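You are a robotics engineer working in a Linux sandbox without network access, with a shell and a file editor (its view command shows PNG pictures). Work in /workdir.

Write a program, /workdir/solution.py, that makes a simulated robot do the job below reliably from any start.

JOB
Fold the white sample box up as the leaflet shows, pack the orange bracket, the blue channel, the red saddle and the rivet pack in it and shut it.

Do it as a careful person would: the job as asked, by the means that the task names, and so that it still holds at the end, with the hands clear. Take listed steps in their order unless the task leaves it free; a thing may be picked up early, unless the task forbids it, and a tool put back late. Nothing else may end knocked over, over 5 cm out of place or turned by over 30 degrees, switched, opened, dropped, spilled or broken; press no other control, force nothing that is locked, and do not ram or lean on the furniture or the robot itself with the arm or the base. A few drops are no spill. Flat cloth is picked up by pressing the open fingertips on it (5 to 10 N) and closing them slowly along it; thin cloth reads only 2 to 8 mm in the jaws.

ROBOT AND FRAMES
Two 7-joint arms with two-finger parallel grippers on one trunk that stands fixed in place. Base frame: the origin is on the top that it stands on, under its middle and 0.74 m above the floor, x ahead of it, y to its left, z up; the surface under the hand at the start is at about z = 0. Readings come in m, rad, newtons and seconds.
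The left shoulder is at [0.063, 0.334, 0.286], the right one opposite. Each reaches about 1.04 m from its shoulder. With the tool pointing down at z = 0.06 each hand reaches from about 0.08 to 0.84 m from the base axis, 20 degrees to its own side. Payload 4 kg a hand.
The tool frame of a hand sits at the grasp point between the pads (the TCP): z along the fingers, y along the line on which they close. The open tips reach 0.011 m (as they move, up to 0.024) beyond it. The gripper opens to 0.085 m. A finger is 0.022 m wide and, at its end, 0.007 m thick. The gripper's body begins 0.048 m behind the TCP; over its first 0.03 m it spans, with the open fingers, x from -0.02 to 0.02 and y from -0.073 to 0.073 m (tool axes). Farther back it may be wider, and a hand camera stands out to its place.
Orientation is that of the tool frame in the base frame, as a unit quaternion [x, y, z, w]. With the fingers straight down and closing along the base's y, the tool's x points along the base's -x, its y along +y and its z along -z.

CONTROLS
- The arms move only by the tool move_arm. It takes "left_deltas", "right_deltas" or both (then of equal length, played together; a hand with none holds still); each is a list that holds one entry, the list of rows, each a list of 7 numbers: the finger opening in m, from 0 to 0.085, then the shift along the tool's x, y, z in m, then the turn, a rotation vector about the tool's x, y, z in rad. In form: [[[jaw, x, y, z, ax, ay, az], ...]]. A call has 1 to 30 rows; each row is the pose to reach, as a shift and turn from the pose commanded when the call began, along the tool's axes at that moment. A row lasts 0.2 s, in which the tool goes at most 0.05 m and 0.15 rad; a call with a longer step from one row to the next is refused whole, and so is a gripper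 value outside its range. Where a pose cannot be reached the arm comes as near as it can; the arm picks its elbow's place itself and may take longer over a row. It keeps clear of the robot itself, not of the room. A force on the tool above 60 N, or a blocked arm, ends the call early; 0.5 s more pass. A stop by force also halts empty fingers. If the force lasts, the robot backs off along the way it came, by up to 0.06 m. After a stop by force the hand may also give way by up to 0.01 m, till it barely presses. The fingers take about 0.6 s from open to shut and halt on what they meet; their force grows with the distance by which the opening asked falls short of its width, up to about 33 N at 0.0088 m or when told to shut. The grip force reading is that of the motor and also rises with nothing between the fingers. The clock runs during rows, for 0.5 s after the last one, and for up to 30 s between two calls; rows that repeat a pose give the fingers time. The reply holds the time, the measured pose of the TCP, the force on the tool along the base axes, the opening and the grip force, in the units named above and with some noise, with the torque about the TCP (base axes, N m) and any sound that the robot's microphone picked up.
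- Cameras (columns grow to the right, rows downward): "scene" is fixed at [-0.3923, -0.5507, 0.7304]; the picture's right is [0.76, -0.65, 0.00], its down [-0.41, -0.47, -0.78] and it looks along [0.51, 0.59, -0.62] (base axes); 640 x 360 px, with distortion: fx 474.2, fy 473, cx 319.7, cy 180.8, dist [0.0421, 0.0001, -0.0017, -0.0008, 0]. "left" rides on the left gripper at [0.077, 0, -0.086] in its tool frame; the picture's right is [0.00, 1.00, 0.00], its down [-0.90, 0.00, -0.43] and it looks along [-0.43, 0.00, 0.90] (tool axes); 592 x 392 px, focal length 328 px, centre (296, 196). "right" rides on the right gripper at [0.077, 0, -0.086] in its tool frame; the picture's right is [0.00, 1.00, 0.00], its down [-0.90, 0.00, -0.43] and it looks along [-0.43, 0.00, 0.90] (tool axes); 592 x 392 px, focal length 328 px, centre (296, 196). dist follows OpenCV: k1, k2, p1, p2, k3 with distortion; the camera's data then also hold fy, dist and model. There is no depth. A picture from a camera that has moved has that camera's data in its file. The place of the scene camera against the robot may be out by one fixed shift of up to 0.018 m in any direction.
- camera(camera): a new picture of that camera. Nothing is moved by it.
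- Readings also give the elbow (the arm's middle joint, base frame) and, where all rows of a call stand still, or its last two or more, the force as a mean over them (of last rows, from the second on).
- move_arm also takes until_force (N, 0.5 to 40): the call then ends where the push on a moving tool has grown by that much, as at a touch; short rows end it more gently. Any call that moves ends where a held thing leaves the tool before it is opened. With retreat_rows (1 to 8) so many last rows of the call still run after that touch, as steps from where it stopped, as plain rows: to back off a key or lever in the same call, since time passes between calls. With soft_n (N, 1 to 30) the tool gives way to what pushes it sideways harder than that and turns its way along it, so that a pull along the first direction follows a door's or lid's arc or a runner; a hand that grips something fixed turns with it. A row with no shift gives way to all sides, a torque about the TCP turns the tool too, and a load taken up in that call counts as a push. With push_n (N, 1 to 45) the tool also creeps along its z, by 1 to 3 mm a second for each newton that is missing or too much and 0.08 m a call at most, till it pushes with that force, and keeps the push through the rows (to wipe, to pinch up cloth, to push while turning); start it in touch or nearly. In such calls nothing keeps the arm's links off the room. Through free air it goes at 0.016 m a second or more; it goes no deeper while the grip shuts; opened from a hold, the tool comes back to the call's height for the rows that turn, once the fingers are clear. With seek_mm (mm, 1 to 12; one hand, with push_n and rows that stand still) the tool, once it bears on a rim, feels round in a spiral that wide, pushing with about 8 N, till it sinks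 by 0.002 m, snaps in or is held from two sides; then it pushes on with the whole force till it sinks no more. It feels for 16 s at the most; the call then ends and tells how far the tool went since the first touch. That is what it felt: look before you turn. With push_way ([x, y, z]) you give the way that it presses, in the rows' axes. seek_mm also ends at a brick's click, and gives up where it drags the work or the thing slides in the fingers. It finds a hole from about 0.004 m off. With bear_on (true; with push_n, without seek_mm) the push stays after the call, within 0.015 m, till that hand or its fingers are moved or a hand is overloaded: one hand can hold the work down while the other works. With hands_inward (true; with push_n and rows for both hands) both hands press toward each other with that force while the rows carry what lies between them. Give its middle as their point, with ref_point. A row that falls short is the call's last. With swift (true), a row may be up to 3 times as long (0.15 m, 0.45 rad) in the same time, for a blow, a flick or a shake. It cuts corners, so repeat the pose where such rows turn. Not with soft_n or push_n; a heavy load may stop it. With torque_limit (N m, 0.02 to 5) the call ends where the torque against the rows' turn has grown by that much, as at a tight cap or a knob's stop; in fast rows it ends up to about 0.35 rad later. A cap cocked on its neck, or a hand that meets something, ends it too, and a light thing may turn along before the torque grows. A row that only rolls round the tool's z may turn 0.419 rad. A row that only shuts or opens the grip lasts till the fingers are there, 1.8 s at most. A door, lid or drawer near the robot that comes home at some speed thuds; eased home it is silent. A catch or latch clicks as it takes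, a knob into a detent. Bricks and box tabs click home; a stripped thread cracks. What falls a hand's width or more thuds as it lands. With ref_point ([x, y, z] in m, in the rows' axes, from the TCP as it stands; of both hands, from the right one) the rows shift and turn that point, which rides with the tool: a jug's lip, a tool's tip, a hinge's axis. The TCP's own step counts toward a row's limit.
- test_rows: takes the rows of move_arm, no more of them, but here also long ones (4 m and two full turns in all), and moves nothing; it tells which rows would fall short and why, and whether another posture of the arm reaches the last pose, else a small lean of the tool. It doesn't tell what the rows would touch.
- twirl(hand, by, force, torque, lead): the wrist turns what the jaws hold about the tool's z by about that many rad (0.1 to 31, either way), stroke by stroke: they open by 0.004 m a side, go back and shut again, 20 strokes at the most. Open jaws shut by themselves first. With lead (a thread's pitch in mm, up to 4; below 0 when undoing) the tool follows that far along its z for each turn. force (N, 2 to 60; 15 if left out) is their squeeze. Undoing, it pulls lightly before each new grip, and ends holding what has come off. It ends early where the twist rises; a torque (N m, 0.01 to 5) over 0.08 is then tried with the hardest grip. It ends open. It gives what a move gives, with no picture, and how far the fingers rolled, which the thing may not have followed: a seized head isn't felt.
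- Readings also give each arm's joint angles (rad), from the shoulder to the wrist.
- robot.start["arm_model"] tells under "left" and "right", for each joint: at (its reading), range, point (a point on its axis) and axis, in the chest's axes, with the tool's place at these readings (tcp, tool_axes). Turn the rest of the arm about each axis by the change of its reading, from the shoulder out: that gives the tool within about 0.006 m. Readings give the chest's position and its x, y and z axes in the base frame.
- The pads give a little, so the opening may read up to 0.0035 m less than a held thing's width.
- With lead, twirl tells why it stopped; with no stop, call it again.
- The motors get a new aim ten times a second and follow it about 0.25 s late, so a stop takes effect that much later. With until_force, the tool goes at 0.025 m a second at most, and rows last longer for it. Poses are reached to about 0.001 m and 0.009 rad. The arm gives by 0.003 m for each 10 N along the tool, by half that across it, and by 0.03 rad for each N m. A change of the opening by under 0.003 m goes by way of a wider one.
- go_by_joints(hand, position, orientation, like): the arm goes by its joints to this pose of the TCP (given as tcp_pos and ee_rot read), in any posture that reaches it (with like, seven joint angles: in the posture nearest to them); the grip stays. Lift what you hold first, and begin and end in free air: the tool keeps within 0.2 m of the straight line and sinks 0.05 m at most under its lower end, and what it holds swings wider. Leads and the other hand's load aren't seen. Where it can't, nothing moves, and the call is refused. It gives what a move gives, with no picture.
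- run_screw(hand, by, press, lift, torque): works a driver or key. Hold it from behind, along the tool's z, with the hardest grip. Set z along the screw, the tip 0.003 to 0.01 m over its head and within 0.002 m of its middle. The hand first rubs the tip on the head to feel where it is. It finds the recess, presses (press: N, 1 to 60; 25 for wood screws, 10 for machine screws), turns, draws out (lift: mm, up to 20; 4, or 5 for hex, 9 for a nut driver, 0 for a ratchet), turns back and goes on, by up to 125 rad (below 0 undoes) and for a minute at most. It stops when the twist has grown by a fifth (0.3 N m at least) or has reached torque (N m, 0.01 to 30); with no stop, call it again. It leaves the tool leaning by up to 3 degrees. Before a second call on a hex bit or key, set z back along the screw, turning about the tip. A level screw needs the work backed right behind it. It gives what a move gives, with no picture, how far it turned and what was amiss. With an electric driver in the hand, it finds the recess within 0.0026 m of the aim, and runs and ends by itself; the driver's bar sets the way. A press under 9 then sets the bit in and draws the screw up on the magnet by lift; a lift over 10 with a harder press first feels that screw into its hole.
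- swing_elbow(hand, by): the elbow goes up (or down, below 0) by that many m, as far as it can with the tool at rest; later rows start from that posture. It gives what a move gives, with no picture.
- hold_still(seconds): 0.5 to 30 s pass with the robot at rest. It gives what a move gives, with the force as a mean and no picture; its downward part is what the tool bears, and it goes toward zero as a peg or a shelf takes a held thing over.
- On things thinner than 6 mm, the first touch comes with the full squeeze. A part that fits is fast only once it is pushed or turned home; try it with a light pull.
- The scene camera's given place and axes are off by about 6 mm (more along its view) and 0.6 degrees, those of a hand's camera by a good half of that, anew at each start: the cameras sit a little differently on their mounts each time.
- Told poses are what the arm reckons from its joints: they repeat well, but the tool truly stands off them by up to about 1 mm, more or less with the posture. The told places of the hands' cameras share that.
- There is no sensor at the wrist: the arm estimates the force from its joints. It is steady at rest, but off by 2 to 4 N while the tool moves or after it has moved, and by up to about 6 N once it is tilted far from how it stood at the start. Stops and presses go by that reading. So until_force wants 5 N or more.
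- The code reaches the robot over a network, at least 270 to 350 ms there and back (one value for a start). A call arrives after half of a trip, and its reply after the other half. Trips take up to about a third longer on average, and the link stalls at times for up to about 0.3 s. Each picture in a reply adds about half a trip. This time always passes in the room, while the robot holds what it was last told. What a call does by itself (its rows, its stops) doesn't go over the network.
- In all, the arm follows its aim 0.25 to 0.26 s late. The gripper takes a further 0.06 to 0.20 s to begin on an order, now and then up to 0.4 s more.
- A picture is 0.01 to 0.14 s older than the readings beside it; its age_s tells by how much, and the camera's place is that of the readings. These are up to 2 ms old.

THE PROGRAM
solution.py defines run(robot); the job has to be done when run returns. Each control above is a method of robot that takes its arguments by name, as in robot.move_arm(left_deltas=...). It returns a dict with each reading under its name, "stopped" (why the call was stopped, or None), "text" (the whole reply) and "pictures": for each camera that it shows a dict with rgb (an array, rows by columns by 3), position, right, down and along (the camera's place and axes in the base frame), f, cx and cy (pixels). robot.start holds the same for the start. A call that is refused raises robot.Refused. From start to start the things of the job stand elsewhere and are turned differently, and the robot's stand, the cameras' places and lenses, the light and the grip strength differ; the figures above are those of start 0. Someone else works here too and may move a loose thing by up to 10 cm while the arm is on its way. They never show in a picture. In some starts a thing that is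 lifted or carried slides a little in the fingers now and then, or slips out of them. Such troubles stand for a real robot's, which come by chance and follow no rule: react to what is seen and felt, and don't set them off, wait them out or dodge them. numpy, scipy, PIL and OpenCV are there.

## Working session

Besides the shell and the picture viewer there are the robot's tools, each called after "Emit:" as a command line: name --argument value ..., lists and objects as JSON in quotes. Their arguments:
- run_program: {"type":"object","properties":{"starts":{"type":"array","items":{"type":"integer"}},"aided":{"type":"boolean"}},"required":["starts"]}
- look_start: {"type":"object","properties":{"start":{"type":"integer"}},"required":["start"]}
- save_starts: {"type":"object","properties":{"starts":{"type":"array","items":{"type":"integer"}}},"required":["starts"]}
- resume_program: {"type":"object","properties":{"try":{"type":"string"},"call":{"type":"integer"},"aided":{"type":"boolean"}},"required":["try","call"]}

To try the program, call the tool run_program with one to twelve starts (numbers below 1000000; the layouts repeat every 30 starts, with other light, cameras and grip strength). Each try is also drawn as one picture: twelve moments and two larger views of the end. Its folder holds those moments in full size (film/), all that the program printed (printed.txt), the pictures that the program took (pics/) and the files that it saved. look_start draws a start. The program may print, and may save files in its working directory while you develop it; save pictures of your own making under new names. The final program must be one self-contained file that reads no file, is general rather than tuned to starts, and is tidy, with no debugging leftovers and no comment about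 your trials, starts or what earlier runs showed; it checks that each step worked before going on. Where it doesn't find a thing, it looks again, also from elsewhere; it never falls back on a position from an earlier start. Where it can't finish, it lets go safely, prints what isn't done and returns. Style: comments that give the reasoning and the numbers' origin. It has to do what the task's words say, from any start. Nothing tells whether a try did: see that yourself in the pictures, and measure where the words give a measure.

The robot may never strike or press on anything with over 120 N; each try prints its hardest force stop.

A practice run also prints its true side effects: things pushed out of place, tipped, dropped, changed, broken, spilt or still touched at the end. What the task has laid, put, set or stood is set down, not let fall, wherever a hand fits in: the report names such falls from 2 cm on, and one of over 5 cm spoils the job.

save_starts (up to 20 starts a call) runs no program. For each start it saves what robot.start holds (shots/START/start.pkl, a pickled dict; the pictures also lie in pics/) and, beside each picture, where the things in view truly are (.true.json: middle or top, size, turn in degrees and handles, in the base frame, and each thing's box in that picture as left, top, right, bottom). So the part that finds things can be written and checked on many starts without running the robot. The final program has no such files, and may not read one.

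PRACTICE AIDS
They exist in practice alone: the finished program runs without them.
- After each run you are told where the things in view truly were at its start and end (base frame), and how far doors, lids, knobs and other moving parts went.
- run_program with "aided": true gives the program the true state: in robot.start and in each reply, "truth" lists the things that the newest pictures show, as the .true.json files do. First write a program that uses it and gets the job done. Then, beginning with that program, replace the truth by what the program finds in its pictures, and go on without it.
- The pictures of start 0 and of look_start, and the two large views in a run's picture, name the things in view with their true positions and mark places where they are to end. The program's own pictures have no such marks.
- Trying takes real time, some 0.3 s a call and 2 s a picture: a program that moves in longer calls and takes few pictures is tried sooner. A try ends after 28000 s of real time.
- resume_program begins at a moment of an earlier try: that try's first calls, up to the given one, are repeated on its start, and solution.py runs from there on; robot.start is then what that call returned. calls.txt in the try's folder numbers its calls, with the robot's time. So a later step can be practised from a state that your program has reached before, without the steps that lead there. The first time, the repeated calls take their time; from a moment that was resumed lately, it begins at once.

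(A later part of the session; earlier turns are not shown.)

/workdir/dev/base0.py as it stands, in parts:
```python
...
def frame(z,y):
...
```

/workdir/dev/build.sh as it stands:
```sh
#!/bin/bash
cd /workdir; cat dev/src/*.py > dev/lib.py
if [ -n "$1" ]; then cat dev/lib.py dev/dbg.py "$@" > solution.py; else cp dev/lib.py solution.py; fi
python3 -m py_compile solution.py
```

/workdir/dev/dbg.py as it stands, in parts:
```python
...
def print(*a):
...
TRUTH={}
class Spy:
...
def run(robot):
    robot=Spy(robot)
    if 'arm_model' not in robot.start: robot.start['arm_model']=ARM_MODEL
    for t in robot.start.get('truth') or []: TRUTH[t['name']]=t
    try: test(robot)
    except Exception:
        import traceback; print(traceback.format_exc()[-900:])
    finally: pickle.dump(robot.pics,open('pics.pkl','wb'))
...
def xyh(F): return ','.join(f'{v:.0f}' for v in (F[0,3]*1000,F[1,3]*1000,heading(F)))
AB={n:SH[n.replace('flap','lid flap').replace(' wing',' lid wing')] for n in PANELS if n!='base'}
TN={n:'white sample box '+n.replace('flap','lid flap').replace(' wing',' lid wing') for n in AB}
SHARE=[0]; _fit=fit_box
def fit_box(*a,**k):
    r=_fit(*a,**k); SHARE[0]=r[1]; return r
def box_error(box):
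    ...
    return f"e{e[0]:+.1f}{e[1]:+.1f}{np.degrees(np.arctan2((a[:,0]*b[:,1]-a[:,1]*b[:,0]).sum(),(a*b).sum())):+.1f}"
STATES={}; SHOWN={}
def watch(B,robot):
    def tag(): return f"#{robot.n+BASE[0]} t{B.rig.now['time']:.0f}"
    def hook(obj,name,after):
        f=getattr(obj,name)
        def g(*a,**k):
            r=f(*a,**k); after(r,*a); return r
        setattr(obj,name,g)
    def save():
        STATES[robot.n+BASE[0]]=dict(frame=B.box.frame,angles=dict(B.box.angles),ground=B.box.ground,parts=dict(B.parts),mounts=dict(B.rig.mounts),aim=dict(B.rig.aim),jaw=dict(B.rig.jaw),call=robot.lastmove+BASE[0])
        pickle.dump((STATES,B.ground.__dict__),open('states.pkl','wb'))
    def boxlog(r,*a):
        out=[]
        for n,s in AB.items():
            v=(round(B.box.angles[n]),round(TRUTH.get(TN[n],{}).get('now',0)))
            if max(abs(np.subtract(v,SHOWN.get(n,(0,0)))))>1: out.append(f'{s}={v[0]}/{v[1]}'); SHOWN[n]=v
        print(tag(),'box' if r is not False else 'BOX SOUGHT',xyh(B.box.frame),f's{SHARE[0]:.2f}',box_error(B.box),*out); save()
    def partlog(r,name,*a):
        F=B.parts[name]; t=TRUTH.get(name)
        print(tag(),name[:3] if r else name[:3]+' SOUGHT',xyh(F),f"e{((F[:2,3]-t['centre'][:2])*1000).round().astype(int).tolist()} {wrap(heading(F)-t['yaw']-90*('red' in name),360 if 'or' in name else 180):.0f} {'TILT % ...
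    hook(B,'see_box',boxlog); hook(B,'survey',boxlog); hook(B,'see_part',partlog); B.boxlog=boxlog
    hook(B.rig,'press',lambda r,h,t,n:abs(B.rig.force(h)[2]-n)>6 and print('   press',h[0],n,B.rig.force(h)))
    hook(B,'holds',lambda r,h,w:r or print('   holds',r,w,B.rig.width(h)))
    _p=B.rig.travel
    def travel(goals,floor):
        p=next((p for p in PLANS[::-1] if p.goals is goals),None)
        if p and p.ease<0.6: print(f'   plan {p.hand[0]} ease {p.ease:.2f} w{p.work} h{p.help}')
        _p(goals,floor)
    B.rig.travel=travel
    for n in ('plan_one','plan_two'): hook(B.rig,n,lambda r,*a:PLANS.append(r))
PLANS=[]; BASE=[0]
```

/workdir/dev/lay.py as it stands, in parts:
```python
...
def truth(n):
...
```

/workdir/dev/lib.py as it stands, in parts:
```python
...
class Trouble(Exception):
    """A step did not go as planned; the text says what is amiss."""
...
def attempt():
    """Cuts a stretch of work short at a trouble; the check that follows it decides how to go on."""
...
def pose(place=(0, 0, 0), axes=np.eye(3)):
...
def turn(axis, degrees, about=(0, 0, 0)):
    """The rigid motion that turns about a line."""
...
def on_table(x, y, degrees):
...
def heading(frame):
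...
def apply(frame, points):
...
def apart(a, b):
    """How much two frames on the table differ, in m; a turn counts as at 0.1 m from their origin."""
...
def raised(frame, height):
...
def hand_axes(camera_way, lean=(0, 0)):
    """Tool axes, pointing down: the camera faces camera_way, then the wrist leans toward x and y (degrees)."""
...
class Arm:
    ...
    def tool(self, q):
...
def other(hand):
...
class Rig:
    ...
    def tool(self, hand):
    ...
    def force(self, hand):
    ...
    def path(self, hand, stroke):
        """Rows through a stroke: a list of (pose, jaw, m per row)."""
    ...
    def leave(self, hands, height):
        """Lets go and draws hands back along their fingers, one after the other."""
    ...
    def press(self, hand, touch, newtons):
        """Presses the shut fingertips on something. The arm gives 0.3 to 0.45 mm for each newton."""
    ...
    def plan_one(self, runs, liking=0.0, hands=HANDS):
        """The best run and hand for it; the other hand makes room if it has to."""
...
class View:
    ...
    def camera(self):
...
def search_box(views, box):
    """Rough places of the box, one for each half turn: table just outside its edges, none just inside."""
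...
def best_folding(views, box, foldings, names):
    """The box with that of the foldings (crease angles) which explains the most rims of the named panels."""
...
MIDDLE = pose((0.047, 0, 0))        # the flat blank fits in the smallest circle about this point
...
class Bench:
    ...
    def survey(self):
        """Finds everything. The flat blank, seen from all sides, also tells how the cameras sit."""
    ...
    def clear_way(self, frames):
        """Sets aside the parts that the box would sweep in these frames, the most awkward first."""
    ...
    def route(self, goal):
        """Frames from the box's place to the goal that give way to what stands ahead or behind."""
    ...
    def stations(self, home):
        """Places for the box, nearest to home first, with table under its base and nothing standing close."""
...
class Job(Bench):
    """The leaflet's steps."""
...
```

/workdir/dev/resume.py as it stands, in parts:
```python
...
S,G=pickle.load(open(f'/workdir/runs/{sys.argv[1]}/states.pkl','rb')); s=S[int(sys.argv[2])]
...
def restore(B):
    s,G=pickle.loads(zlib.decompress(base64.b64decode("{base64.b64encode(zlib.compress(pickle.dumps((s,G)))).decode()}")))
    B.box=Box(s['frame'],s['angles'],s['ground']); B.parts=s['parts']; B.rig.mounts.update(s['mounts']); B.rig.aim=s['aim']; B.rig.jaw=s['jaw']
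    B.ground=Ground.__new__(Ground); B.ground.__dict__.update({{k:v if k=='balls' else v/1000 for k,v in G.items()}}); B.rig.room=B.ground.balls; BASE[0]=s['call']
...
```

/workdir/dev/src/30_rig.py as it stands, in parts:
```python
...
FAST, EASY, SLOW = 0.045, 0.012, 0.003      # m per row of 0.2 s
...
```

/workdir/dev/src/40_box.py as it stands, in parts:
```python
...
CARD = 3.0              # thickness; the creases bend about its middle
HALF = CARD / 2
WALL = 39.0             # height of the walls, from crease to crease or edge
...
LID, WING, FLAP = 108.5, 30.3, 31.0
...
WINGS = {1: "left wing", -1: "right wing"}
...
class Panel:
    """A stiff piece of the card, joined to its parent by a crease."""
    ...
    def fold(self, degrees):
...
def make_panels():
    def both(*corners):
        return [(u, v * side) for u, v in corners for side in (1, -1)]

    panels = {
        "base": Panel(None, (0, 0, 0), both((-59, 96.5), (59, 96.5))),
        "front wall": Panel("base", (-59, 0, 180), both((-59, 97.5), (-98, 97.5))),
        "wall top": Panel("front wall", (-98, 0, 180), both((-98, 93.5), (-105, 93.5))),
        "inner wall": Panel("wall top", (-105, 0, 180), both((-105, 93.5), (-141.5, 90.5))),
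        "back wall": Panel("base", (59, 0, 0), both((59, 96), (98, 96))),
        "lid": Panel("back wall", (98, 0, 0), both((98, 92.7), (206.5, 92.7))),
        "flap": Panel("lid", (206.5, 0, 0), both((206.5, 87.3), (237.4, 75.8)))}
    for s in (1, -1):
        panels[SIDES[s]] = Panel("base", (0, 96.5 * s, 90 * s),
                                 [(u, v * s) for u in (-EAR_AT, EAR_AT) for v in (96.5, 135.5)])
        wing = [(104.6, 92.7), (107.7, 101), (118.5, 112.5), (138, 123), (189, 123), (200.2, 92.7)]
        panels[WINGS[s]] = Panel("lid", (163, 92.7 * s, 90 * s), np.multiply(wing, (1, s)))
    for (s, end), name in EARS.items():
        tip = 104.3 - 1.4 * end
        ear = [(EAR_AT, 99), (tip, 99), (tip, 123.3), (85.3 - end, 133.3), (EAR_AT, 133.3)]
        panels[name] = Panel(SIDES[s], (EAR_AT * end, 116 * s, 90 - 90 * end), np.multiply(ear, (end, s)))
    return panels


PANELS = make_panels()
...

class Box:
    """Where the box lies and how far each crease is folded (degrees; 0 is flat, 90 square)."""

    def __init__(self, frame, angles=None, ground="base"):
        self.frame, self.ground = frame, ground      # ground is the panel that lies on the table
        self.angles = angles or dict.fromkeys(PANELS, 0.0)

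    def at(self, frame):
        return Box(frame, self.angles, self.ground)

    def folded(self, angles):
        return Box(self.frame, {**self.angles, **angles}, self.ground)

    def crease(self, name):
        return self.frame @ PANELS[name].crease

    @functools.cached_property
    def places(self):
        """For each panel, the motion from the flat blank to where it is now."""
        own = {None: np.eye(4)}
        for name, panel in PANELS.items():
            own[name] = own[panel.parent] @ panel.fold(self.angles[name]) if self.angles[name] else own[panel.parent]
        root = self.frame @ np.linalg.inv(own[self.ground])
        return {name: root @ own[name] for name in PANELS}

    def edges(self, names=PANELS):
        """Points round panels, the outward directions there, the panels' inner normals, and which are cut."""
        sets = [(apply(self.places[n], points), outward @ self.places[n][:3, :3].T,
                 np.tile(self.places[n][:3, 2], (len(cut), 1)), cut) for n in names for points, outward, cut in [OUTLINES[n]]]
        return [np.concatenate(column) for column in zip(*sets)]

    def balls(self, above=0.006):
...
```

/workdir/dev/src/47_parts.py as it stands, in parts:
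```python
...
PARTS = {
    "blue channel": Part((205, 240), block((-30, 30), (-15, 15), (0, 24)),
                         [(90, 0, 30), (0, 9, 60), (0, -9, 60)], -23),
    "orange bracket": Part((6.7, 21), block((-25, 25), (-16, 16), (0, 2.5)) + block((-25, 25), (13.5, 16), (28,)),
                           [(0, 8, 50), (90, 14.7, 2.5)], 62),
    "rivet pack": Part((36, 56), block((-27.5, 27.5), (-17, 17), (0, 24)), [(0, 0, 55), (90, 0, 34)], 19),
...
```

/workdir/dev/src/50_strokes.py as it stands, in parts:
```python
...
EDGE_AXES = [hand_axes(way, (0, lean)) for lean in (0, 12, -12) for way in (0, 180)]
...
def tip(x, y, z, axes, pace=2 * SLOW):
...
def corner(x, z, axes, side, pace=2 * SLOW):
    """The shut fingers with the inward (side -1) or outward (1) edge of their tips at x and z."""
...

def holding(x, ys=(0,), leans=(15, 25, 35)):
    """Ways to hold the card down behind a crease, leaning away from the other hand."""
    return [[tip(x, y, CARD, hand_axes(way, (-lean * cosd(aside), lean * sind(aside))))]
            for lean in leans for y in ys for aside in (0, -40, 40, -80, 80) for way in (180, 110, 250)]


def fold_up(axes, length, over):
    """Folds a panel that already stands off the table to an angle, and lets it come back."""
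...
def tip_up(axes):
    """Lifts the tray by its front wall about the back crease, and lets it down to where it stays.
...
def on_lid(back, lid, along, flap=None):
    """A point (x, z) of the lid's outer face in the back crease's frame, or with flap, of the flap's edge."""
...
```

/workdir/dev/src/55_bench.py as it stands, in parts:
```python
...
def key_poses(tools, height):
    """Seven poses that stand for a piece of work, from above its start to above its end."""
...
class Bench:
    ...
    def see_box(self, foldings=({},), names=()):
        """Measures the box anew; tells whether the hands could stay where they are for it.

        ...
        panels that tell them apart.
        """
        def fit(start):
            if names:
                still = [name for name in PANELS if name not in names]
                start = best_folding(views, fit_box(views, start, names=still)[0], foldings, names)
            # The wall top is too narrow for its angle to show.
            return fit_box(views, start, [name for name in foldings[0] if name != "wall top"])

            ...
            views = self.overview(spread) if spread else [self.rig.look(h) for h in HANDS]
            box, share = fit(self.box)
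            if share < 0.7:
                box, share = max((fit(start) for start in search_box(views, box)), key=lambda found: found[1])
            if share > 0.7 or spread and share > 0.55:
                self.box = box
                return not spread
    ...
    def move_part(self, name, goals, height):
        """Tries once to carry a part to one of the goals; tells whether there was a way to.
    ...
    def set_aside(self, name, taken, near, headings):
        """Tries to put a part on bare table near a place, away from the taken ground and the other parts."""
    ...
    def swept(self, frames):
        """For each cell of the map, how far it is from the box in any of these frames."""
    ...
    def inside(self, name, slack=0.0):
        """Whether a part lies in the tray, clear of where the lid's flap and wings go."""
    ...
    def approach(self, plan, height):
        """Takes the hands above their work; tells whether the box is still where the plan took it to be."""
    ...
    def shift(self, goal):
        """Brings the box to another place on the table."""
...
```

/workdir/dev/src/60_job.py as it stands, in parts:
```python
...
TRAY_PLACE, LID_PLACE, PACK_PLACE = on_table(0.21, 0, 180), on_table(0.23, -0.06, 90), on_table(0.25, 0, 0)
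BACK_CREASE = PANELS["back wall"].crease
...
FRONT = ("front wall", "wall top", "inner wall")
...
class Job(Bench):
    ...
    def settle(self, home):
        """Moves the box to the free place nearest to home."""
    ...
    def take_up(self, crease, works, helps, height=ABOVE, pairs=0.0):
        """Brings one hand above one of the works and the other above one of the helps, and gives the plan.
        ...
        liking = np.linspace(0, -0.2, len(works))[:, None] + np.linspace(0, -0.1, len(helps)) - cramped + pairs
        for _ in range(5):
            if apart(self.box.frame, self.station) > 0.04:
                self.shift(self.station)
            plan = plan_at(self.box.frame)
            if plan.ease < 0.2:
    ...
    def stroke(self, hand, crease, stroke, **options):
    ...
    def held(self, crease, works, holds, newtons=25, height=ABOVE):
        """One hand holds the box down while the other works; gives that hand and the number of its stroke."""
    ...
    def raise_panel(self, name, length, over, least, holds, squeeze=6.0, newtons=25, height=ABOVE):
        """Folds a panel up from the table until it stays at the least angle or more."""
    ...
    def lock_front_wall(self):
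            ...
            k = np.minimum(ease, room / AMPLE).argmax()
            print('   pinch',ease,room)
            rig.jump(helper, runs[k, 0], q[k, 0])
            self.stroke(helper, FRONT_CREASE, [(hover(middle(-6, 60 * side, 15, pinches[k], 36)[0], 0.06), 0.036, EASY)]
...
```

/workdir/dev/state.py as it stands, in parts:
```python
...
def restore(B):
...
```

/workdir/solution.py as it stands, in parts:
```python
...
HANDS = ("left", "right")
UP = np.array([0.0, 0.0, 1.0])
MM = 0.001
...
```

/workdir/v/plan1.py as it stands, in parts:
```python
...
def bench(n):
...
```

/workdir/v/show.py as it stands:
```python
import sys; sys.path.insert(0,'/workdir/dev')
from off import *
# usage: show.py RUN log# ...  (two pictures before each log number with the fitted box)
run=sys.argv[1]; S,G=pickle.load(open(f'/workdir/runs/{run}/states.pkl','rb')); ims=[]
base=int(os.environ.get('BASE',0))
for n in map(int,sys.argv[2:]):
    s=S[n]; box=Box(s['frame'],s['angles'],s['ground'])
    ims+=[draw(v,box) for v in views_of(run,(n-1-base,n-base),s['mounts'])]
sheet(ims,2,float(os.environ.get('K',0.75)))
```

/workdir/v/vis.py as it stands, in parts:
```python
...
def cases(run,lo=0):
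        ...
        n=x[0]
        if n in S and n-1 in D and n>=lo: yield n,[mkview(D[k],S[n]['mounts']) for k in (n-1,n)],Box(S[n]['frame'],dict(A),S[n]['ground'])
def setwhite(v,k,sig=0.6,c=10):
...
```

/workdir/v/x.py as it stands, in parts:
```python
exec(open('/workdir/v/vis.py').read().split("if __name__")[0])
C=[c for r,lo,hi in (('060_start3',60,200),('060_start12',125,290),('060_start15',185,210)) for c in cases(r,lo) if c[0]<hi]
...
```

```bash
cd /workdir && cat dev/t_056.py; grep -n "^def " dev/t0.py; sed -n '/^def do_tip/,/^def /p' dev/t0.py; for r in 047 052 055; do echo "== $r"; sed -n '/^def test/,$p' runs/${r}_start3/solution.py; done
```

```text
def test(robot):
    g=Rig(robot); h,o='right','left'
    for k in ('left front ear','right front ear','wall top','inner wall','left back ear','right back ear','left side','right side','front wall'): SH.pop(k)
    B=true_box(state(robot,'',('scene','left','right')))
    F=B@crease(59,0,0); Fi=np.linalg.inv(F)
    c=apply(Fi@g.tool(o),finger_corners()[::2])/MM; print(c.round(1))
    L=lambda x,z,l=-6,p=SLOW:(corner_at(x,0,z,hand_axes(180,(l,0)),1),0,p)
    def P(b,l,r,out=0,extra=0,lean=0,yy=0,ly=0,p=EASY):
        x,z=lid_pt(b,l,r); return (corner_at(x+out,yy,z-extra,hand_axes(0,(lean,ly))),0,p)
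    for e in (6,):
        g.move(h,placed(F,[P(90,90,25,-1,e,-6,p=SLOW)])); brief(robot,g,f'down {e}',h,[o])
    g.wait(6)
    for e in (2,0,-2,-5,-12):
        g.move(h,placed(F,[P(90,90,25,-1,e,-6,p=SLOW)])); brief(robot,g,f'up {e}',h,[o])
    g.wait(5); state(robot,'later',[o])
    g.wait(20); state(robot,'later',[o])
1:def crease(u,v,way): return on_table(u*MM,v*MM,way)
2:def placed(F,stroke): return [(F@t,j,p) for t,j,p in stroke]
3:def hover(tool,h): return tool@pose(UP*max(0,h+0.03-tool[2,3])/tool[2,2])
4:def keys(stroke,top,n=4):
7:def holds(spots,away):
9:def pair(g,F,works,hs,top=0.09):
20:def press(g,h,touch,newtons):
27:def begin(g,F,works,hs,top=0.09):
33:def leave(g,hands=HANDS,top=0.09):
36:def do_side(g,robot,B,s,wait):
47:def do_ear(g,robot,B,s,end,over,wait):
56:def brief(robot,g,tag,h,cams=('scene',)):
58:def arc(a,R,angles,pace=SLOW): return [(face_at(R*cosd(t),0,R*sind(t)-0.4,a),0,pace) for t in angles]
59:def lift(g,robot,h,F,a,L,end,sq=6.0):
64:def do_side(g,robot,B,s,wait,over=150):
75:def do_ear(g,robot,B,s,end,over,wait):
84:def across(c,x,z,jaw,l=0,y=0,pace=2*SLOW,ly=0):
86:def solo(g,h,F,works,top=0.09,jump=True):
92:def do_side(g,robot,B,s,wait,over=150):
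103:def ear_low(yaw,end,angles,side=82,r=36,h=5.5,tilt=(0,0)):
114:def do_ear(g,robot,B,s,end,over,wait,nudge=False):
127:def do_front(g,robot,B):
137:def do_crimp(g,robot,B,h):
143:def do_push(g,robot,B,h,P,first=1,jump=True):
151:def carry(g,robot,B,h,x,y,hd):
159:def do_tip(g,robot,B):
169:def lid_box(T):
176:def do_flat(g,robot,F,L,over,hold,wait=4):
186:def do_flap(g,robot,B,over):
198:def tip_back(g,robot,B,h):
204:def corner_at(x,y,z,axes,sign=-1):
207:def do_shut(g,robot,B,over=3):
223:def lid_pt(b,l,r,f=None,d=0):
227:def do_crease(g,robot,F,L,over,hs,sq=6,extra=0):
238:def do_tuck(g,robot,B):
263:def do_tuck2(g,robot,B,h='right',o='left',y=0):
def do_tip(g,robot,B):
    F=B@crease(59,0,180)
    opts=[hand_axes(c,l) for l in LEANS[:3] for c in (0,180)]
    P=lambda a,R,t,p=EASY:(face_at(R*cosd(t+6),0,1.5+R*sind(t+6),a),0,p)
    work=lambda a:[P(a,128,0),P(a,115.5,0,SLOW)]+[P(a,115.5,t) for t in np.linspace(0,91,14)]
    h,i=begin(g,F,[work(a) for a in opts],holds([(-24,0)],180)[30:],top=0.13); a=opts[i]
    g.move(h,placed(F,work(a))); g.wait(4); brief(robot,g,'tipped',h)
    g.move(h,placed(F,[P(a,116,t) for t in np.linspace(90,48,7)]+[P(a,135,48,SLOW)]))
    leave(g,[h,other(h)],0.13)
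    state(robot,'tip done')
def lid_box(T):
== 047
def test(robot):
    g=Rig(robot); B=true_box(state(robot,'',('scene','left','right')))
    for k in ('left front ear','right front ear','wall top','inner wall'): SH.pop(k)
    F=B@crease(59,0,0)
    def P(y,b,l,out=0,extra=0):
        t=b+l; x=39*cosd(b)+108*cosd(t)+1.5*sind(t)+out; z=1.5+39*sind(b)+108*sind(t)-1.5*cosd(t)
        x-=10*cosd(max(t,90)); z-=10*sind(max(t,90))
        return (face_at(x,y,z-extra,hand_axes(0)),0,EASY)
    way=[(44,0,15),(44,0),(50,0),(60,0),(70,3),(80,10),(86,20),(86,35),(86,50),(86,60),(85,72),(85,80),(85,86),(87,89),(90,90),(90,90,0,5),(90,90,0,12)]
    st=lambda c:[P(c,*w) for w in way]
    hs=[tip_at(MM*np.array([-122,75*k,42.5]),hand_axes(c,(-5,28*k))) for k in (1,-1) for c in (180,150*k,120*k)]
    h,i=begin(g,F,[st(c)[:10] for c in (25,-25)],hs,top=0.15); c=(25,-25)[i]
    g.move(h,placed(F,st(c)[:2]))
    for k in range(2,len(way)):
        g.move(h,placed(F,[st(c)[k]]))
        if k in (3,5,7) or k>8: brief(robot,g,f'{way[k]}',h,[other(h)])
        if k==9: leave(g,[other(h)],0.2)
    g.wait(3)
    leave(g,[h],0.16); state(robot,'free',('scene','left')); g.wait(20); state(robot,'later',('scene','left'))
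== 052
def test(robot):
    g=Rig(robot)
    for k in ('left front ear','right front ear','wall top','inner wall','left back ear','right back ear','left side','right side','front wall'): SH.pop(k)
    B=true_box(state(robot,'',('scene','left','right')))
    do_tuck2(g,robot,B)
== 055
def test(robot):
    g=Rig(robot); h,o='right','left'
    for k in ('left front ear','right front ear','wall top','inner wall','left back ear','right back ear','left side','right side','front wall'): SH.pop(k)
    B=true_box(state(robot,'',('scene','left','right')))
    F=B@crease(59,0,0); Fi=np.linalg.inv(F)
    c=apply(Fi@g.tool(o),finger_corners()[::2])/MM; print(c.round(1))
    L=lambda x,z,l=-6,p=SLOW:(corner_at(x,0,z,hand_axes(180,(l,0)),1),0,p)
    def P(b,l,r,out=0,extra=0,lean=0,yy=0,ly=0,p=EASY):
        x,z=lid_pt(b,l,r); return (corner_at(x+out,yy,z-extra,hand_axes(0,(lean,ly))),0,p)
    g.move(o,placed(F,[L(-105,46,-9)])); brief(robot,g,'down',o,[o])
    for l,e,k in ((72,3,6),(76,5,3),(80,6,0)):
        g.move(h,placed(F,[P(90,l,22,-1,e,k,p=SLOW)])); brief(robot,g,f'l{l}',h,[o])
    g.move(o,placed(F,[L(-108,47,-10),L(-150,60,-22,EASY)])); brief(robot,g,'left off',h,[o])
    for e in (8,13):
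        g.move(h,placed(F,[P(90,90,22,-1,e,-6,p=SLOW)])); brief(robot,g,f'down {e}',h,[o])
    g.wait(6)
    for e in (4,1,-1,-3,-8):
        g.move(h,placed(F,[P(90,90,22,-1,e,-6,p=SLOW)])); brief(robot,g,f'up {e}',h,[o])
    g.wait(20); state(robot,'later',[o])
```

```bash
cd /workdir && for r in 052 055 056; do echo "== $r"; cut -c1-200 runs/${r}_start3/log.txt | sed 's/LS=.*IW=[0-9]* //'; done
```

```text
== 052
#3  | 272,81,2 180 0 FL=46 LW=86 RW=86
pair (np.float64(1.0), 'right', np.int64(0)) [-0.3416, -0.1346, -0.9302]
   press 0.0105 13.2 [-1.8, 0.5, 13.3]
   press 0.01404 21.2 [-2.5, 0.5, 21.3]
#10 60 e=[0.2,-0.4,7.3] F=[0.5,-5.2,18.9] w=0.0 | 272,81,1 180 0 BW=91 LID=50 FL=42 LW=86
#12 front e=[0.3,-0.5,1.8] F=[1.0,-0.4,7.1] w=0.0 | 272,81,2 180 0 BW=91 LID=61 FL=38 LW=86
#14 f65 e=[0.1,0.2,0.4] F=[1.3,1.7,-1.3] w=0.0 | 272,81,2 180 0 BW=90 LID=62 FL=61 LW=86 RW=86
#16 f92 e=[-0.0,2.1,-0.5] F=[1.2,3.7,-0.6] w=0.0 | 272,81,2 180 0 BW=88 LID=66 FL=91 LW=86 RW=86
    l e=[-0.0,2.1,-0.5] F=[1.2,3.7,-0.6] w=0.0 r e=[0.2,-2.1,1.2] F=[0.4,-3.7,7.2] w=0.0
#18 f102 e=[-0.1,1.3,0.7] F=[-0.1,4.2,1.8] w=0.0 | 272,81,2 180 0 BW=88 LID=68 FL=102 LW=86 RW=86
    l e=[-0.1,1.3,0.7] F=[-0.1,4.2,1.8] w=0.0 r e=[0.4,-1.9,0.3] F=[0.2,-3.5,4.4] w=0.0
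== 055
#3  | 272,81,2 180 0 BW=88 LID=68 FL=102 LW=86 RW=86
[[-104.0, -6.4, 43.2], [-104.0, 6.6, 43.2], [-125.9, -6.4, 41.0], [-125.9, 6.6, 40.9]]
#5 down e=[0.1,-1.1,-0.2] F=[-0.3,2.1,-1.0] w=0.0 | 272,81,2 180 0 BW=88 LID=67 FL=100 LW=86 RW=86
#7 l72 e=[0.4,0.2,4.8] F=[0.5,-7.8,13.8] w=0.0 | 272,83,1 180 0 BW=91 LID=64 FL=105 LW=86 RW=86
#9 l76 e=[0.3,0.3,7.3] F=[0.3,-7.3,12.8] w=0.0 | 272,83,1 180 0 BW=91 LID=68 FL=109 LW=86 RW=86
#11 l80 e=[0.5,0.8,9.4] F=[-1.8,-9.0,23.9] w=0.0 | 272,83,1 180 0 BW=91 LID=68 FL=109 LW=86 RW=86
   [12 move_arm] left hand out of reach,approached as far as the arm can: row 5 (row 5: joint 4 at its end (1 is at the shoulder); short by 0.009 m and 0.035 rad)
Traceback (most recent call last):
  File "solution.py",line 421,in run
    try: test(robot)
         ~~~~^^^^^^^
  File "solution.py",line 725,in test
    g.move(o,placed(F,[L(-108,47,-10),L(-150,60,-22,EASY)])); brief(robot,g,'left off',h,[o])
    ~~~~~~^^^^^^^^^^^^^^^^^^^^^^^^^^^^^^^^^^^^^^^^^^^^^^^^^^
  File "solution.py",line 268,in move
    return self.play({hand: self.path(hand,stroke)},**options)
           ~~~~~~~~~^^^^^^^^^^^^^^^^^^^^^^^^^^^^^^^^^^^^^^^^^^^^
  File "solution.py",line 243,in play
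    raise Trouble(self.now["stopped"] or "a pose is out of reach")
<run_path>.Trouble: a pose is out of reach

== 056
#3  | 272,84,2 180 0 BW=90 LID=88 FL=91 LW=87 RW=87
[[-126.9, -5.9, 53.7], [-126.8, 7.1, 53.7], [-147.9, -5.8, 47.3], [-147.9, 7.2, 47.3]]
#5 down 6 e=[0.3,-1.6,3.7] F=[-1.3,-7.3,20.7] w=0.0 | 272,85,1 180 0 BW=91 LID=93 LW=87 RW=87
#8 up 2 e=[-0.0,-0.3,-0.1] F=[0.4,-1.6,9.3] w=0.0 | 272,87,1 180 0 BW=91 LID=93 LW=87 RW=87
#10 up 0 e=[-0.0,-0.5,-1.9] F=[1.7,-0.7,5.5] w=0.0 | 272,87,2 180 0 BW=90 LID=94 LW=87 RW=87
#12 up -2 e=[-1.7,-0.4,-3.5] F=[1.5,-1.6,-0.3] w=0.0 | 270,87,2 180 0 BW=89 LID=94 LW=87 RW=87
#14 up -5 e=[-1.3,-0.4,-3.2] F=[1.3,0.3,-1.5] w=0.0 | 270,87,2 180 0 BW=89 LID=94 LW=87 RW=87
#16 up -12 e=[-1.0,-0.2,-2.6] F=[1.1,-0.1,-0.6] w=0.0 | 270,87,2 180 0 BW=89 LID=94 LW=87 RW=87
#18 later | 270,87,2 180 0 BW=89 LID=94 LW=87 RW=87
#20 later | 270,87,2 180 0 BW=89 LID=94 LW=87 RW=87
```

```bash
cd /workdir && sed -n '169,300p' dev/t0.py | grep -v "^$" | sed -n '1,58p;95,135p'
```

```text
def lid_box(T):
    A=[];B=[]
    for k,(u,v) in {' back wall':(59,0),' lid':(98,0),' lid flap':(206,0)}.items():
        if 'white sample box'+k in T: A.append([u/1000,v/1000]); B.append(T['white sample box'+k]['pivot'][:2])
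    A=np.array(A);B=np.array(B); a,b=A-A.mean(0),B-B.mean(0)
    t=np.degrees(np.arctan2((a[:,0]*b[:,1]-a[:,1]*b[:,0]).sum(),(a*b).sum()))
    F=on_table(0,0,t); F[:2,3]=B.mean(0)-F[:2,:2]@A.mean(0); return F
def do_flat(g,robot,F,L,over,hold,wait=4):
    opts=[hand_axes(c,l) for l in LEANS for c in (0,180)]
    T=lambda a,x,z:(tip_at(MM*np.array([x,0,z]),a),0,2*SLOW)
    last=lambda a:bite(a,0,L,16,90,3)+press_over(a,0,L-6,np.linspace(90,125,5))+[T(a,L*cosd(over)+3,L*sind(over))]
    h,i=begin(g,F,[last(o) for o in opts],holds([(hold,0)],180),top=0.13); a=opts[i]
    lift(g,robot,h,F,a,L,55)
    st=last(a); g.move(h,placed(F,[(face_at(L+5,0,20,a),0,EASY)]+[(t,j,2*SLOW) for t,j,p in st])); g.wait(wait); brief(robot,g,'over',h,[other(h)])
    g.move(h,placed(F,[(t,j,2*SLOW) for t,j,p in press_over(a,0,L-8,np.linspace(over-8,65,8))]))
    leave(g,[h,other(h)],0.13)
    return lid_box(state(robot,'flat done',('scene',h)))
def do_flap(g,robot,B,over):
    F=B@crease(206,0,0); L=31
    def last(c):
        a=hand_axes(c,(0,0)); 
        return bite(a,0,L,16,90,3)+[press_over(hand_axes(c,(0,0)),0,r,[t])[0] for t,r in ((90,25),(105,25),(120,25))]+[(tip_at(MM*np.array([L*cosd(over)+6,0,L*sind(over)+1]),a),0,SLOW)]
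    h,i=begin(g,F,[last(c) for c in (0,180)],[tip_at(MM*np.array([-55,42*k,3.]),hand_axes(c*k,(lx,ly*k))) for k in (1,-1) for lx,ly in ((-10,30),(-15,35)) for c in (90,120,60)],top=0.13); c=(0,180)[i]; a=hand_axes(c)
    o=other(h); g.move(o,[(raised(g.aim[o],-0.007),0,SLOW)])
    lift(g,robot,h,F,a,L,55,7.5)
    st=last(c); g.move(h,placed(F,[(face_at(L+5,0,20,a),0,EASY)]+[(t,j,2*SLOW) for t,j,p in st])); g.wait(4); brief(robot,g,'over',h,[other(h)])
    g.move(h,placed(F,[(t,j,2*SLOW) for t,j,p in press_over(a,0,L-6,np.linspace(over-8,60,8))]))
    leave(g,[h,other(h)],0.13)
    return lid_box(state(robot,'flat done',('scene',h)))
def tip_back(g,robot,B,h):
    F=B@crease(59,0,180)
    P=lambda c,t,up=0:(tip_at(MM*np.array([112*cosd(t)-42*sind(t)+3,0,1.5+up+118*sind(t)+41*cosd(t)]),hand_axes(c)),0,EASY)
    st=lambda c:[P(c,46,10)]+[P(c,t) for t in np.linspace(46,10,7)]
    c=(0,180)[solo(g,h,F,[st(c) for c in (0,180)],0.13)]
    g.move(h,placed(F,st(c))); leave(g,[h],0.15)
def corner_at(x,y,z,axes,sign=-1):
    t=pose(np.zeros(3),axes); c=apply(t,finger_corners()[::2]); c=c[np.argsort(-sign*c[:,0])[:2]]
    t[:3,3]=MM*np.array([x,y,z])-[c[:,0].mean(),c[:,1].mean(),c[:,2].min()]; return t
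def do_shut(g,robot,B,over=3):
    F=B@crease(59,0,0)
    def P(y,b,l,out=0,extra=0):
        t=b+l; x=39*cosd(b)+108*cosd(t)+1.5*sind(t)+out; z=1.5+39*sind(b)+108*sind(t)-1.5*cosd(t)
        x-=10*cosd(max(t,90)); z-=10*sind(max(t,90))
        return (face_at(x,y,z-extra,hand_axes(0)),0,EASY)
    way=[(44,0,15),(44,0),(50,0),(60,0),(70,3),(80,10),(86,20),(86,35),(86,50),(86,60),(85,72),(85,80),(85,86),(87,89),(90,90),(90,90,0,5),(90,90,0,12),(90,90,0,22)]
    st=lambda c:[P(c,*w) for w in way]
    hs=[corner_at(-109.5+over,65*k,46,hand_axes(180,(-17,25*k)),1) for k in (1,-1)]
    h,i=begin(g,F,[st(c)[:13] for c in (30,-30)],hs,top=0.15); c=(30,-30)[i]
    g.move(h,placed(F,st(c)[:9]))
    for k in range(9,len(way)):
        g.move(h,placed(F,[st(c)[k]])); brief(robot,g,f'{way[k]}',h,[other(h)])
        if k==13: leave(g,[other(h)],0.1)
    g.wait(30); g.wait(30)
    leave(g,[h],0.16); state(robot,'free',('scene','left')); g.wait(20); state(robot,'later',('scene','left'))
def lid_pt(b,l,r,f=None,d=0):
    t=b+l; p=np.array([39*cosd(b)+r*cosd(t),1.5+39*sind(b)+r*sind(t)])
    if f is not None: t+=f; p+=d*np.array([cosd(t),sind(t)])
    return p+1.5*np.array([sind(t),-cosd(t)])
def do_tuck2(g,robot,B,h='right',o='left',y=0):
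    F=B@crease(59,0,0)
    def P(b,l,r,out=0,extra=0,lean=0,yy=y,ly=0):
        x,z=lid_pt(b,l,r) if b+l>=90 else lid_pt(b,l,108)-[0,10]
        return (corner_at(x+out,yy,z-extra,hand_axes(0,(lean,ly))),0,EASY)
    def Q(l,f,out=0,low=8):
        x,z=lid_pt(90,l,108,f,31); return (corner_at(x-out+low*0.1,y,z-low,hand_axes(180,(-6,0)),1),0,2*SLOW)
    st=[P(44,0,0,15),P(44,0,0),P(60,0,0),P(75,5,0),P(85,10,95),P(90,20,70,lean=5),P(90,35,45,lean=10),P(90,48,26,0,1,lean=15),P(90,60,22,-2,3,lean=15)]
    hs=[tip_at(MM*np.array([-122,60*k,42.5]),hand_axes(c,(-8,20*k))) for k in (1,-1) for c in (180,)]
    begin(g,F,[st],hs,top=0.15)
    g.move(h,placed(F,st)); brief(robot,g,'60',h,[o])
    g.move(o,[(raised(g.aim[o],0.016),0,EASY)]+placed(F,[Q(60,46,out=12,low=30),Q(60,46,out=12)]))
    T=brief(robot,g,'front',h,[o]); l=T['white sample box lid']['now']
    F=true_box(T)@crease(59,0,0)
    g.move(o,placed(F,[Q(l,46,8),Q(l,46),Q(l+2,65)])); brief(robot,g,'f65',o,[o])
    g.move(o,placed(F,[Q(l+4,80,-2),Q(65,92,-4)])); brief(robot,g,'f92',o,[o]); rep(g,'')
    g.move(o,placed(F,[Q(68,102,-4)])); brief(robot,g,'f102',o,[o]); rep(g,'')
```

```bash
cd /workdir && python3 - <<'E'
p='dev/src/40_box.py'; s=open(p).read()
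s=s.replace('Panel(None, (0, 0, 0), both','Panel(None, (59, 0, 180), both')
a=s.index("class Box"); b=s.index("    def edges")
s=s[:a]+'''class Box:
    """Where the box lies and how far each crease is folded (degrees; 0 is flat, 90 square).

    The angle of the base is its tilt about the back crease.
    """

    def __init__(self, frame, angles=None):
        self.frame, self.angles = frame, angles or dict.fromkeys(PANELS, 0.0)

    def at(self, frame):
        return Box(frame, self.angles)

    def folded(self, angles):
        return Box(self.frame, {**self.angles, **angles})

    @functools.cached_property
    def places(self):
        """For each panel, the motion from the flat blank to where it is now."""
        places = {}
        for name, panel in PANELS.items():
            place = places.get(panel.parent, self.frame)
            places[name] = place @ panel.fold(self.angles[name]) if self.angles[name] else place
        return places

'''+s[b:]
open(p,'w').write(s)

p='dev/src/50_strokes.py'; s=open(p).read()
s=s.rstrip('\n')+'''


def lid_finger(back, lid, way, aside, down=0.0, pace=EASY):
    """The fingers behind the lid. As it comes over they move toward its crease, where they also hold the box."""
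    slope = back + lid
    if slope < 90:
        x, z = on_lid(back, lid, LID) - (0, 10)
    else:
        x, z = on_lid(back, lid, np.interp(slope, (95, 110, 125), (95, 70, 45)))
    return corner(x, z - down, hand_axes(way, (np.interp(slope, (95, 110, 170, 180), (0, 6, 6, 0)), aside)), -1, pace)


def swing_lid(way, aside, back, lid):
    """Brings the open lid over the tray; the back wall takes most of the turn until it meets the ears."""
    turns = np.linspace(-6, 140 - back - lid, 16)
    backs = np.minimum(back + 0.85 * turns, 90)
    return [lid_finger(b, back + lid + t - b, way, aside) for b, t in zip(backs, turns)]


def bend_flap(way, aside, flap):
    """Bends the flap under the half shut lid, and stays on the front wall as a chute for it.

    Its edge clears the inner wall, whose face is at x = -109.5, only when it is bent beyond 98 degrees.
    """
    def at(lid, angle, shift):
        x, z = on_lid(90, lid, LID, max(angle, flap)) + shift
        return corner(x, z, hand_axes(way, (-7, aside)), 1)
    return [at(60, 0, (-12, -24)), at(60, 0, (-12, -9)), at(61, 46, (0, -9)), at(63, 65, (1, -8)), at(64, 80, (3, -8)),
            at(65, 92, (4, -8)), at(67, 100, (3, -8)), corner(-106, 43, hand_axes(way, (-10, aside)), 1, SLOW)]


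'''
open(p,'w').write(s)

p='dev/src/55_bench.py'; s=open(p).read()
s=s.replace('''            box, share = fit(self.box)
            if share < 0.7:
                box, share = max((fit(start) for start in search_box(views, box)), key=lambda found: found[1])
''','''            box, share = fit(self.box)
            if share < 0.7:      # it has been moved, or the raised tray has come down
                starts = [self.box.folded({"base": 0}), *search_box(views, self.box.folded(foldings[len(foldings) // 2]))]
                box, share = max([(box, share)] + [fit(start) for start in starts], key=lambda found: found[1])
''')
open(p,'w').write(s)

p='dev/src/60_job.py'; s=open(p).read()
s=s.replace("            print('   pinch',ease,room)\n","")
s=s.replace('''        for _ in range(5):
            works = [fold_up(axes, length, over) for axes in EDGE_AXES]
''','''        for _ in range(5):
            self.rock(self.box.angles["back wall"])
            works = [fold_up(axes, length, over) for axes in EDGE_AXES]
''')
s=s.rstrip('\n')+'''

    def raise_back_wall(self):
        """Folds the back crease by lifting the tray, which leaves the lid on the table for the next step."""
        works = [tip_up(axes) for axes in EDGE_AXES]
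        crease = PANELS["base"].crease
        for _ in range(4):
            with self.held(crease, works, holding(-24, leans=(35, 42), asides=(0, -25, 25)), height=0.14) as (hand, k):
                self.stroke(hand, crease, works[k])
            self.see_box([{"base": tilt * up, "back wall": tilt} for up in (0, 1) for tilt in range(0, 66, 2)], PANELS)
            if self.box.angles["back wall"] > 35:
                return
        raise Trouble("the back wall does not stay up")

    def rock(self, tilt):
        """Rocks the box about its back crease, on to its lid or, with no tilt, on to its base."""
        name, u = ("lid", 150) if tilt > 20 else ("wall top", -101.5)
        for _ in range(6):
            if abs(self.box.angles["base"] - tilt) < 10:
                return
            boxes = [self.box.at(np.eye(4)).folded({"base": t}) for t in np.linspace(self.box.angles["base"], tilt, 9)]
            points = [apply(box.places[name], MM * np.array([u, 0, HALF])) / MM + 3 * UP for box in boxes]
            works = [[tip(*p, hand_axes(way), EASY) for p in [points[0] + 12 * UP, *points]] for way in (0, 180, 90, -90)]
            plan = self.rig.plan_one(self.box.frame @ [key_poses([row[0] for row in s], 0.15) for s in works])
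            if self.approach(plan, 0.15):
                with attempt():
                    self.stroke(plan.hand, np.eye(4), works[plan.work])
                self.rig.leave([plan.hand], 0.16)
                self.see_box([{"base": tilt}, {"base": self.box.angles["base"]}], PANELS)
        raise Trouble("the box does not rock over")

    def turn_wings_and_flap_in(self):
        """The flap is left springy: its rubbing on the inner wall is what keeps the lid shut."""
        for name in WINGS.values():
            self.raise_panel(name, WING, 145, 81, holding(-110), height=0.14)
        holds = [[tip(-55, 42 * s, CARD, hand_axes(way * s, (lean, aside * s)))]
                 for lean, aside in ((-10, 30), (-15, 35)) for s in (1, -1) for way in (90, 120, 60)]
        self.raise_panel("flap", FLAP, 92, 36, holds, 7.5, 34, 0.14)
        self.rock(0)

    def pack(self):
        for _ in range(24):
            loose = [name for name in PARTS if not self.inside(name)]
            if not loose:
                return
            if apart(self.box.frame, self.station) > 0.04:
                self.shift(self.station)
            name = loose[0]
            slot = self.box.frame @ pose((0.004, PARTS[name].slot, CARD * MM))
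            if not self.move_part(name, [slot, slot @ turn(UP, 180)], 0.052):
                # No grip suits both ends of the way, so the part is first turned as it is to lie.
                if not self.set_aside(name, self.swept([self.box.frame]), self.parts[name][:3, 3] * [0, 0.8, 0] + [0.3, 0, 0],
                                      heading(slot) + np.array([0, 180, 45, -45, 135, -135])):
                    raise Trouble(f"the hands cannot get at the {name}")
            self.see_box()
        raise Trouble("the parts do not stay in the box")

    def shut_lid(self):
        rig = self.rig
        lids = [(way, aside) for aside in (10, -10, 0) for way in (0, 15, -15)]
        flaps = [(180, aside) for aside in (10, -10, 0)]
        for _ in range(4):
            angles = self.box.angles
            swings = [swing_lid(*option, angles["back wall"], angles["lid"]) for option in lids]
            bends = [bend_flap(*option, angles["flap"]) for option in flaps]
            holds = [tip(-122, 0, WALL + 2, hand_axes(way, (-14, aside))) for way, aside in flaps]
            plan = self.take_up(BACK_CREASE, [[s[0], s[-1]] + [lid_finger(90, lid, *option) for lid in (60, 68, 84)]
                                              for s, option in zip(swings, lids)],
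                                [[hold, hold, s[1], s[-2], s[-1]] for hold, s in zip(holds, bends)], 0.17)
            hand, helper, lid = plan.hand, other(plan.hand), lids[plan.work]
            with attempt():
                rig.press(helper, self.box.frame @ BACK_CREASE @ holds[plan.help][0], 18)
                self.stroke(hand, BACK_CREASE, swings[plan.work])
                self.probe("swung")
                self.stroke(helper, BACK_CREASE, [(raised(holds[plan.help][0], 0.008), 0, EASY), bends[plan.help][0]])
                self.stroke(hand, BACK_CREASE, [lid_finger(90, 61, *lid, 1.5, SLOW)])
                self.probe("60")
                self.stroke(helper, BACK_CREASE, bends[plan.help])
                self.probe("bent")
                self.stroke(hand, BACK_CREASE, [lid_finger(90, 72, *lid, 3, SLOW), lid_finger(90, 82, *lid, 5, SLOW)])
                self.probe("82")
                axes = hand_axes(180, (-6, flaps[plan.help][1]))
                self.stroke(helper, BACK_CREASE, [tip(-130, 0, 48, axes), tip(-128, 0, 70, axes, EASY)])
                self.probe("off")
                self.stroke(hand, BACK_CREASE, [lid_finger(90, 90, *lid, 3, SLOW)])
                self.probe("90")
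            rig.leave([helper, hand], 0.17)
            self.see_box([{"back wall": back, "lid": lid, "flap": flap} for back in range(42, 95, 6)
                          for lid in range(0, 97, 6) for flap in ((90,) if lid > 80 else (46, 62))], ("back wall", "lid", "flap", *WINGS.values()))
            if min(self.box.angles["back wall"], self.box.angles["lid"]) > 84:
                return
        raise Trouble("the lid does not stay shut")


'''
open(p,'w').write(s)
p='dev/src/50_strokes.py'; s=open(p).read()
s=s.replace("def holding(x, ys=(0,), leans=(15, 25, 35)):","def holding(x, ys=(0,), leans=(15, 25, 35), asides=(0, -40, 40, -80, 80)):").replace("for aside in (0, -40, 40, -80, 80) for way","for aside in asides for way")
open(p,'w').write(s)
p='dev/src/55_bench.py'; s=open(p).read()
s=s.replace('''            if names:
                still = [name for name in PANELS if name not in names]
                start = best_folding(views, fit_box(views, start, names=still)[0], foldings, names)
''','''            if names:
                still = [name for name in PANELS if name not in names]
                start = best_folding(views, fit_box(views, start, names=still)[0] if still else start, foldings, names)
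''')
open(p,'w').write(s)
for p in ('dev/dbg.py','dev/resume.py','v/show.py','v/vis.py'):
    s=open(p).read()
    s=s.replace("ground=B.box.ground,","station=B.station,home=B.home,").replace(",s['ground'])",")").replace(",S[n]['ground'])",")")
    s=s.replace("B.parts=s['parts'];","B.parts=s['parts']; B.station=s.get('station',TRAY_PLACE); B.home=s.get('home',TRAY_PLACE);")
    if 'dbg' in p:
        s=s.replace("    _p=B.rig.travel","""    def probe(t):
        T={}
        for c in HANDS: T.update({x['name']:x for x in robot.camera(camera=c).get('truth') or []})
        R=B.box.frame[:3,:3]; c=T.get('white sample box')
        print(f'  ({robot.lastmove+BASE[0]})',t,*[f"{AB[n]}={T[TN[n]]['now']:.0f}" for n in PROBE if TN[n] in T],c and (apply(np.linalg.inv(B.box.frame),c['centre'])*1000).round(),*[f"{h[0]} e{((B.rig.tool(h)-B.rig.aim[h])[:3,3]@R*1000).round(1).tolist()} F{(B.rig.force(h)@R).round().astype(int).tolist()}" for h in HANDS])
    B.probe=probe
    _p=B.rig.travel""").replace("PLANS=[];","PROBE=['back wall','lid','flap','left wing','right wing']; PLANS=[];")
        s=s.replace("v=(round(B.box.angles[n]),round(TRUTH.get(TN[n],{}).get('now',0)))","v=(round(B.box.angles[n]),round(TRUTH.get(TN[n],{}).get('now',SHOWN.get(n,(0,0))[1])))")
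        s=s.replace("r=_fit(*a,**k); SHARE[0]=r[1]; return r","r=_fit(*a,**k); r[0].share=r[1]; return r").replace("f's{SHARE[0]:.2f}'","f's{B.box.share:.2f}'+(f\" tilt{B.box.angles['base']:.0f}\" if abs(B.box.angles['base'])>1 else '')")
        s=s.replace("traceback.format_exc()[-900:]","''.join(l for l in traceback.format_exc().splitlines(True) if l.strip(' ~^\\n') and not l.startswith('    '))[-500:]")
        s=s.replace("STATES={};","""_dij=dijkstra
def dijkstra(*a,**k):
    r=_dij(*a,**k)
    if r[0][0]>28: print(f'   TRAVEL cost {r[0][0]:.0f}')
    return r
STATES={};""")
    open(p,'w').write(s)
E
cat > v/plan5.py <<'E'
exec(open('/workdir/v/plan1.py').read().split("if __name__")[0])
for n in map(int,sys.argv[1:]):
    B=bench(n); B.__class__=Job; B.parts={}; g=B.rig; t=time.time(); B.probe=lambda t:0
    g.press=lambda *a:0; g.play=lambda *a,**k:0; g.jump=lambda *a:0
    def see(f=({},),names=()):
        A={}
        for k in names: A[k]=85 if 'side' in k or 'wing' in k else 88 if len(names)==1 and 'ear' in k else -13 if 'ear' in k else 46
        if names==FRONT: A=dict(zip(FRONT,(47,1,1) if B.box.angles['front wall']<5 else (39,4,37)))
        if names is PANELS: A=f[0] if len(f)==2 else {'base':45,'back wall':45}
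        if len(names)==5: A=dict.fromkeys(names,90)
        B.box=B.box.folded(A); return True
    B.see_box=see
    def sh(F):
        if apart(F,B.box.frame)>.001: print(' ->%d,%d,%d'%tuple(xyh(F)),end='')
        B.box=B.box.at(F)
    B.shift=sh
    def ap(p,h):
        print(f" {p.hand[0]}{p.ease:.2f}"+('!' if p.score<p.ease-.8 else ''),end=''); g.clicks+=2
        for k,(T,q) in p.goals.items(): g.now[k+'_joint angles']=q; g.aim[k]=T
        return True
    B.approach=ap; print(n,end='')
    for f in (lambda:B.settle(TRAY_PLACE),B.raise_sides,B.turn_ears_in,B.raise_front_wall,B.roll_front_wall,lambda:B.settle(LID_PLACE),B.raise_back_wall,B.turn_wings_and_flap_in,lambda:B.settle(PACK_PLACE),lambda:B.settle(on_table(.25,0,90)),B.shut_lid): f(); print(' |',end='')
    print(f'{time.time()-t:.0f}s')
E
python3 v/plan5.py 0 2 6 12 15; python3 -c "
import sys; sys.path.insert(0,'dev')
from lay import truth
print({n:(truth(n)['leaflet']['centre'][:2],truth(n)['leaflet']['yaw']) for n in range(30) if 'leaflet' in truth(n)})"
```

```text
0 ->210,0,180 | r0.71 l0.65 | r0.33 r0.98 l0.34 l0.86 | l0.85 | r0.57 r0.22 | ->230,-60,90 | r1.00 | r0.56 l0.85 l0.81 r1.00 | ->250,0,0 | ->250,0,90 | ->290,0,90 l0.58 |3s
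2 ->210,0,180 | r0.71 l0.65 | r0.33 r0.98 l0.33 l0.85 | l0.73 | r0.57 r0.22 | ->230,-60,90 | r1.00 | r0.56 l0.33 l0.57 r1.00 | ->250,0,0 | ->250,0,90 | ->250,-40,90 l0.58 |3s
6 ->210,0,180 | r0.71 l0.65 | r0.34 r0.98 l0.34 l0.85 | l0.78 | r0.57 r0.22 | ->230,-60,90 | r1.00 | r0.56 l0.85 l0.57 r1.00 | ->250,0,0 | ->250,0,90 | ->250,-40,90 l0.58 |2s
12 ->210,0,180 | r0.71 l0.65 | r0.33 r0.98 l0.34 l0.86 | l0.85 | r0.57 r0.22 | ->230,-60,90 | r1.00 | r0.56 l0.85 l0.89 r1.00 | ->230,0,0 | ->230,0,90 | ->230,40,90 l0.58 |3s
15 ->150,0,180 | l0.31 r0.31 | ->210,80,-155 r1.00 ->150,0,180 r0.60 ->210,80,-155 r0.53 r0.30 | l0.97 | l0.50 ->230,40,155 l0.32 | ->190,-60,90 | r0.20 | r0.52 l0.74 ->230,-20,90 l0.57 r1.00 | ->210,0,0 | ->190,0,90 | ->210,40,65 l0.58 |12s
{0: ([0.485, -0.218], -98.0), 2: ([0.497, 0.099], -93.0), 5: ([0.481, 0.03], -89.0), 6: ([0.484, -0.18], -97.0), 8: ([0.481, -0.141], -101.0), 10: ([0.506, -0.095], -87.0), 11: ([0.497, -0.08], -93.0), 13: ([0.496, 0.138], -85.0), 15: ([0.452, -0.193], -76.0), 19: ([0.495, 0.032], -86.0), 20: ([0.489, 0.029], -92.0), 22: ([0.484, -0.144], -90.0), 23: ([0.503, 0.05], -89.0), 24: ([0.518, -0.012], -90.0), 25: ([0.513, 0.169], -92.0), 27: ([0.501, -0.024], -96.0)}
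```

```bash
cd /workdir && cat > dev/t_full.py <<'E'
def steps(B):
    def first():
        B.survey(); S=B.stations(TRAY_PLACE)[0]
        B.clear_way(B.route(S)+[S@MIDDLE@turn(UP,a)@np.linalg.inv(MIDDLE) for a in range(0,360,15)])
    return [('SURVEY',first),('PUSH',lambda:B.settle(TRAY_PLACE)),('SIDES',B.raise_sides),('EARS',B.turn_ears_in),('FRONT',B.raise_front_wall),('ROLL',B.roll_front_wall),
     ('C1',lambda:B.settle(LID_PLACE)),('BACK',B.raise_back_wall),('WINGS',B.turn_wings_and_flap_in),('C2',lambda:B.settle(PACK_PLACE)),('PACK',B.pack),('C3',lambda:B.settle(LID_PLACE)),('SHUT',B.shut_lid)]
def go(robot,a='SURVEY',b='SHUT'):
    B=Job(robot)
    if a!='SURVEY': restore(B)
    watch(B,robot); S=steps(B); N=[s[0] for s in S]
    for n,f in S[N.index(a):N.index(b)+1]: print(n); f()
    print('END'); return B
def test(robot): go(robot)
E
dev/build.sh dev/t_full.py
```

```text
(no output)
```

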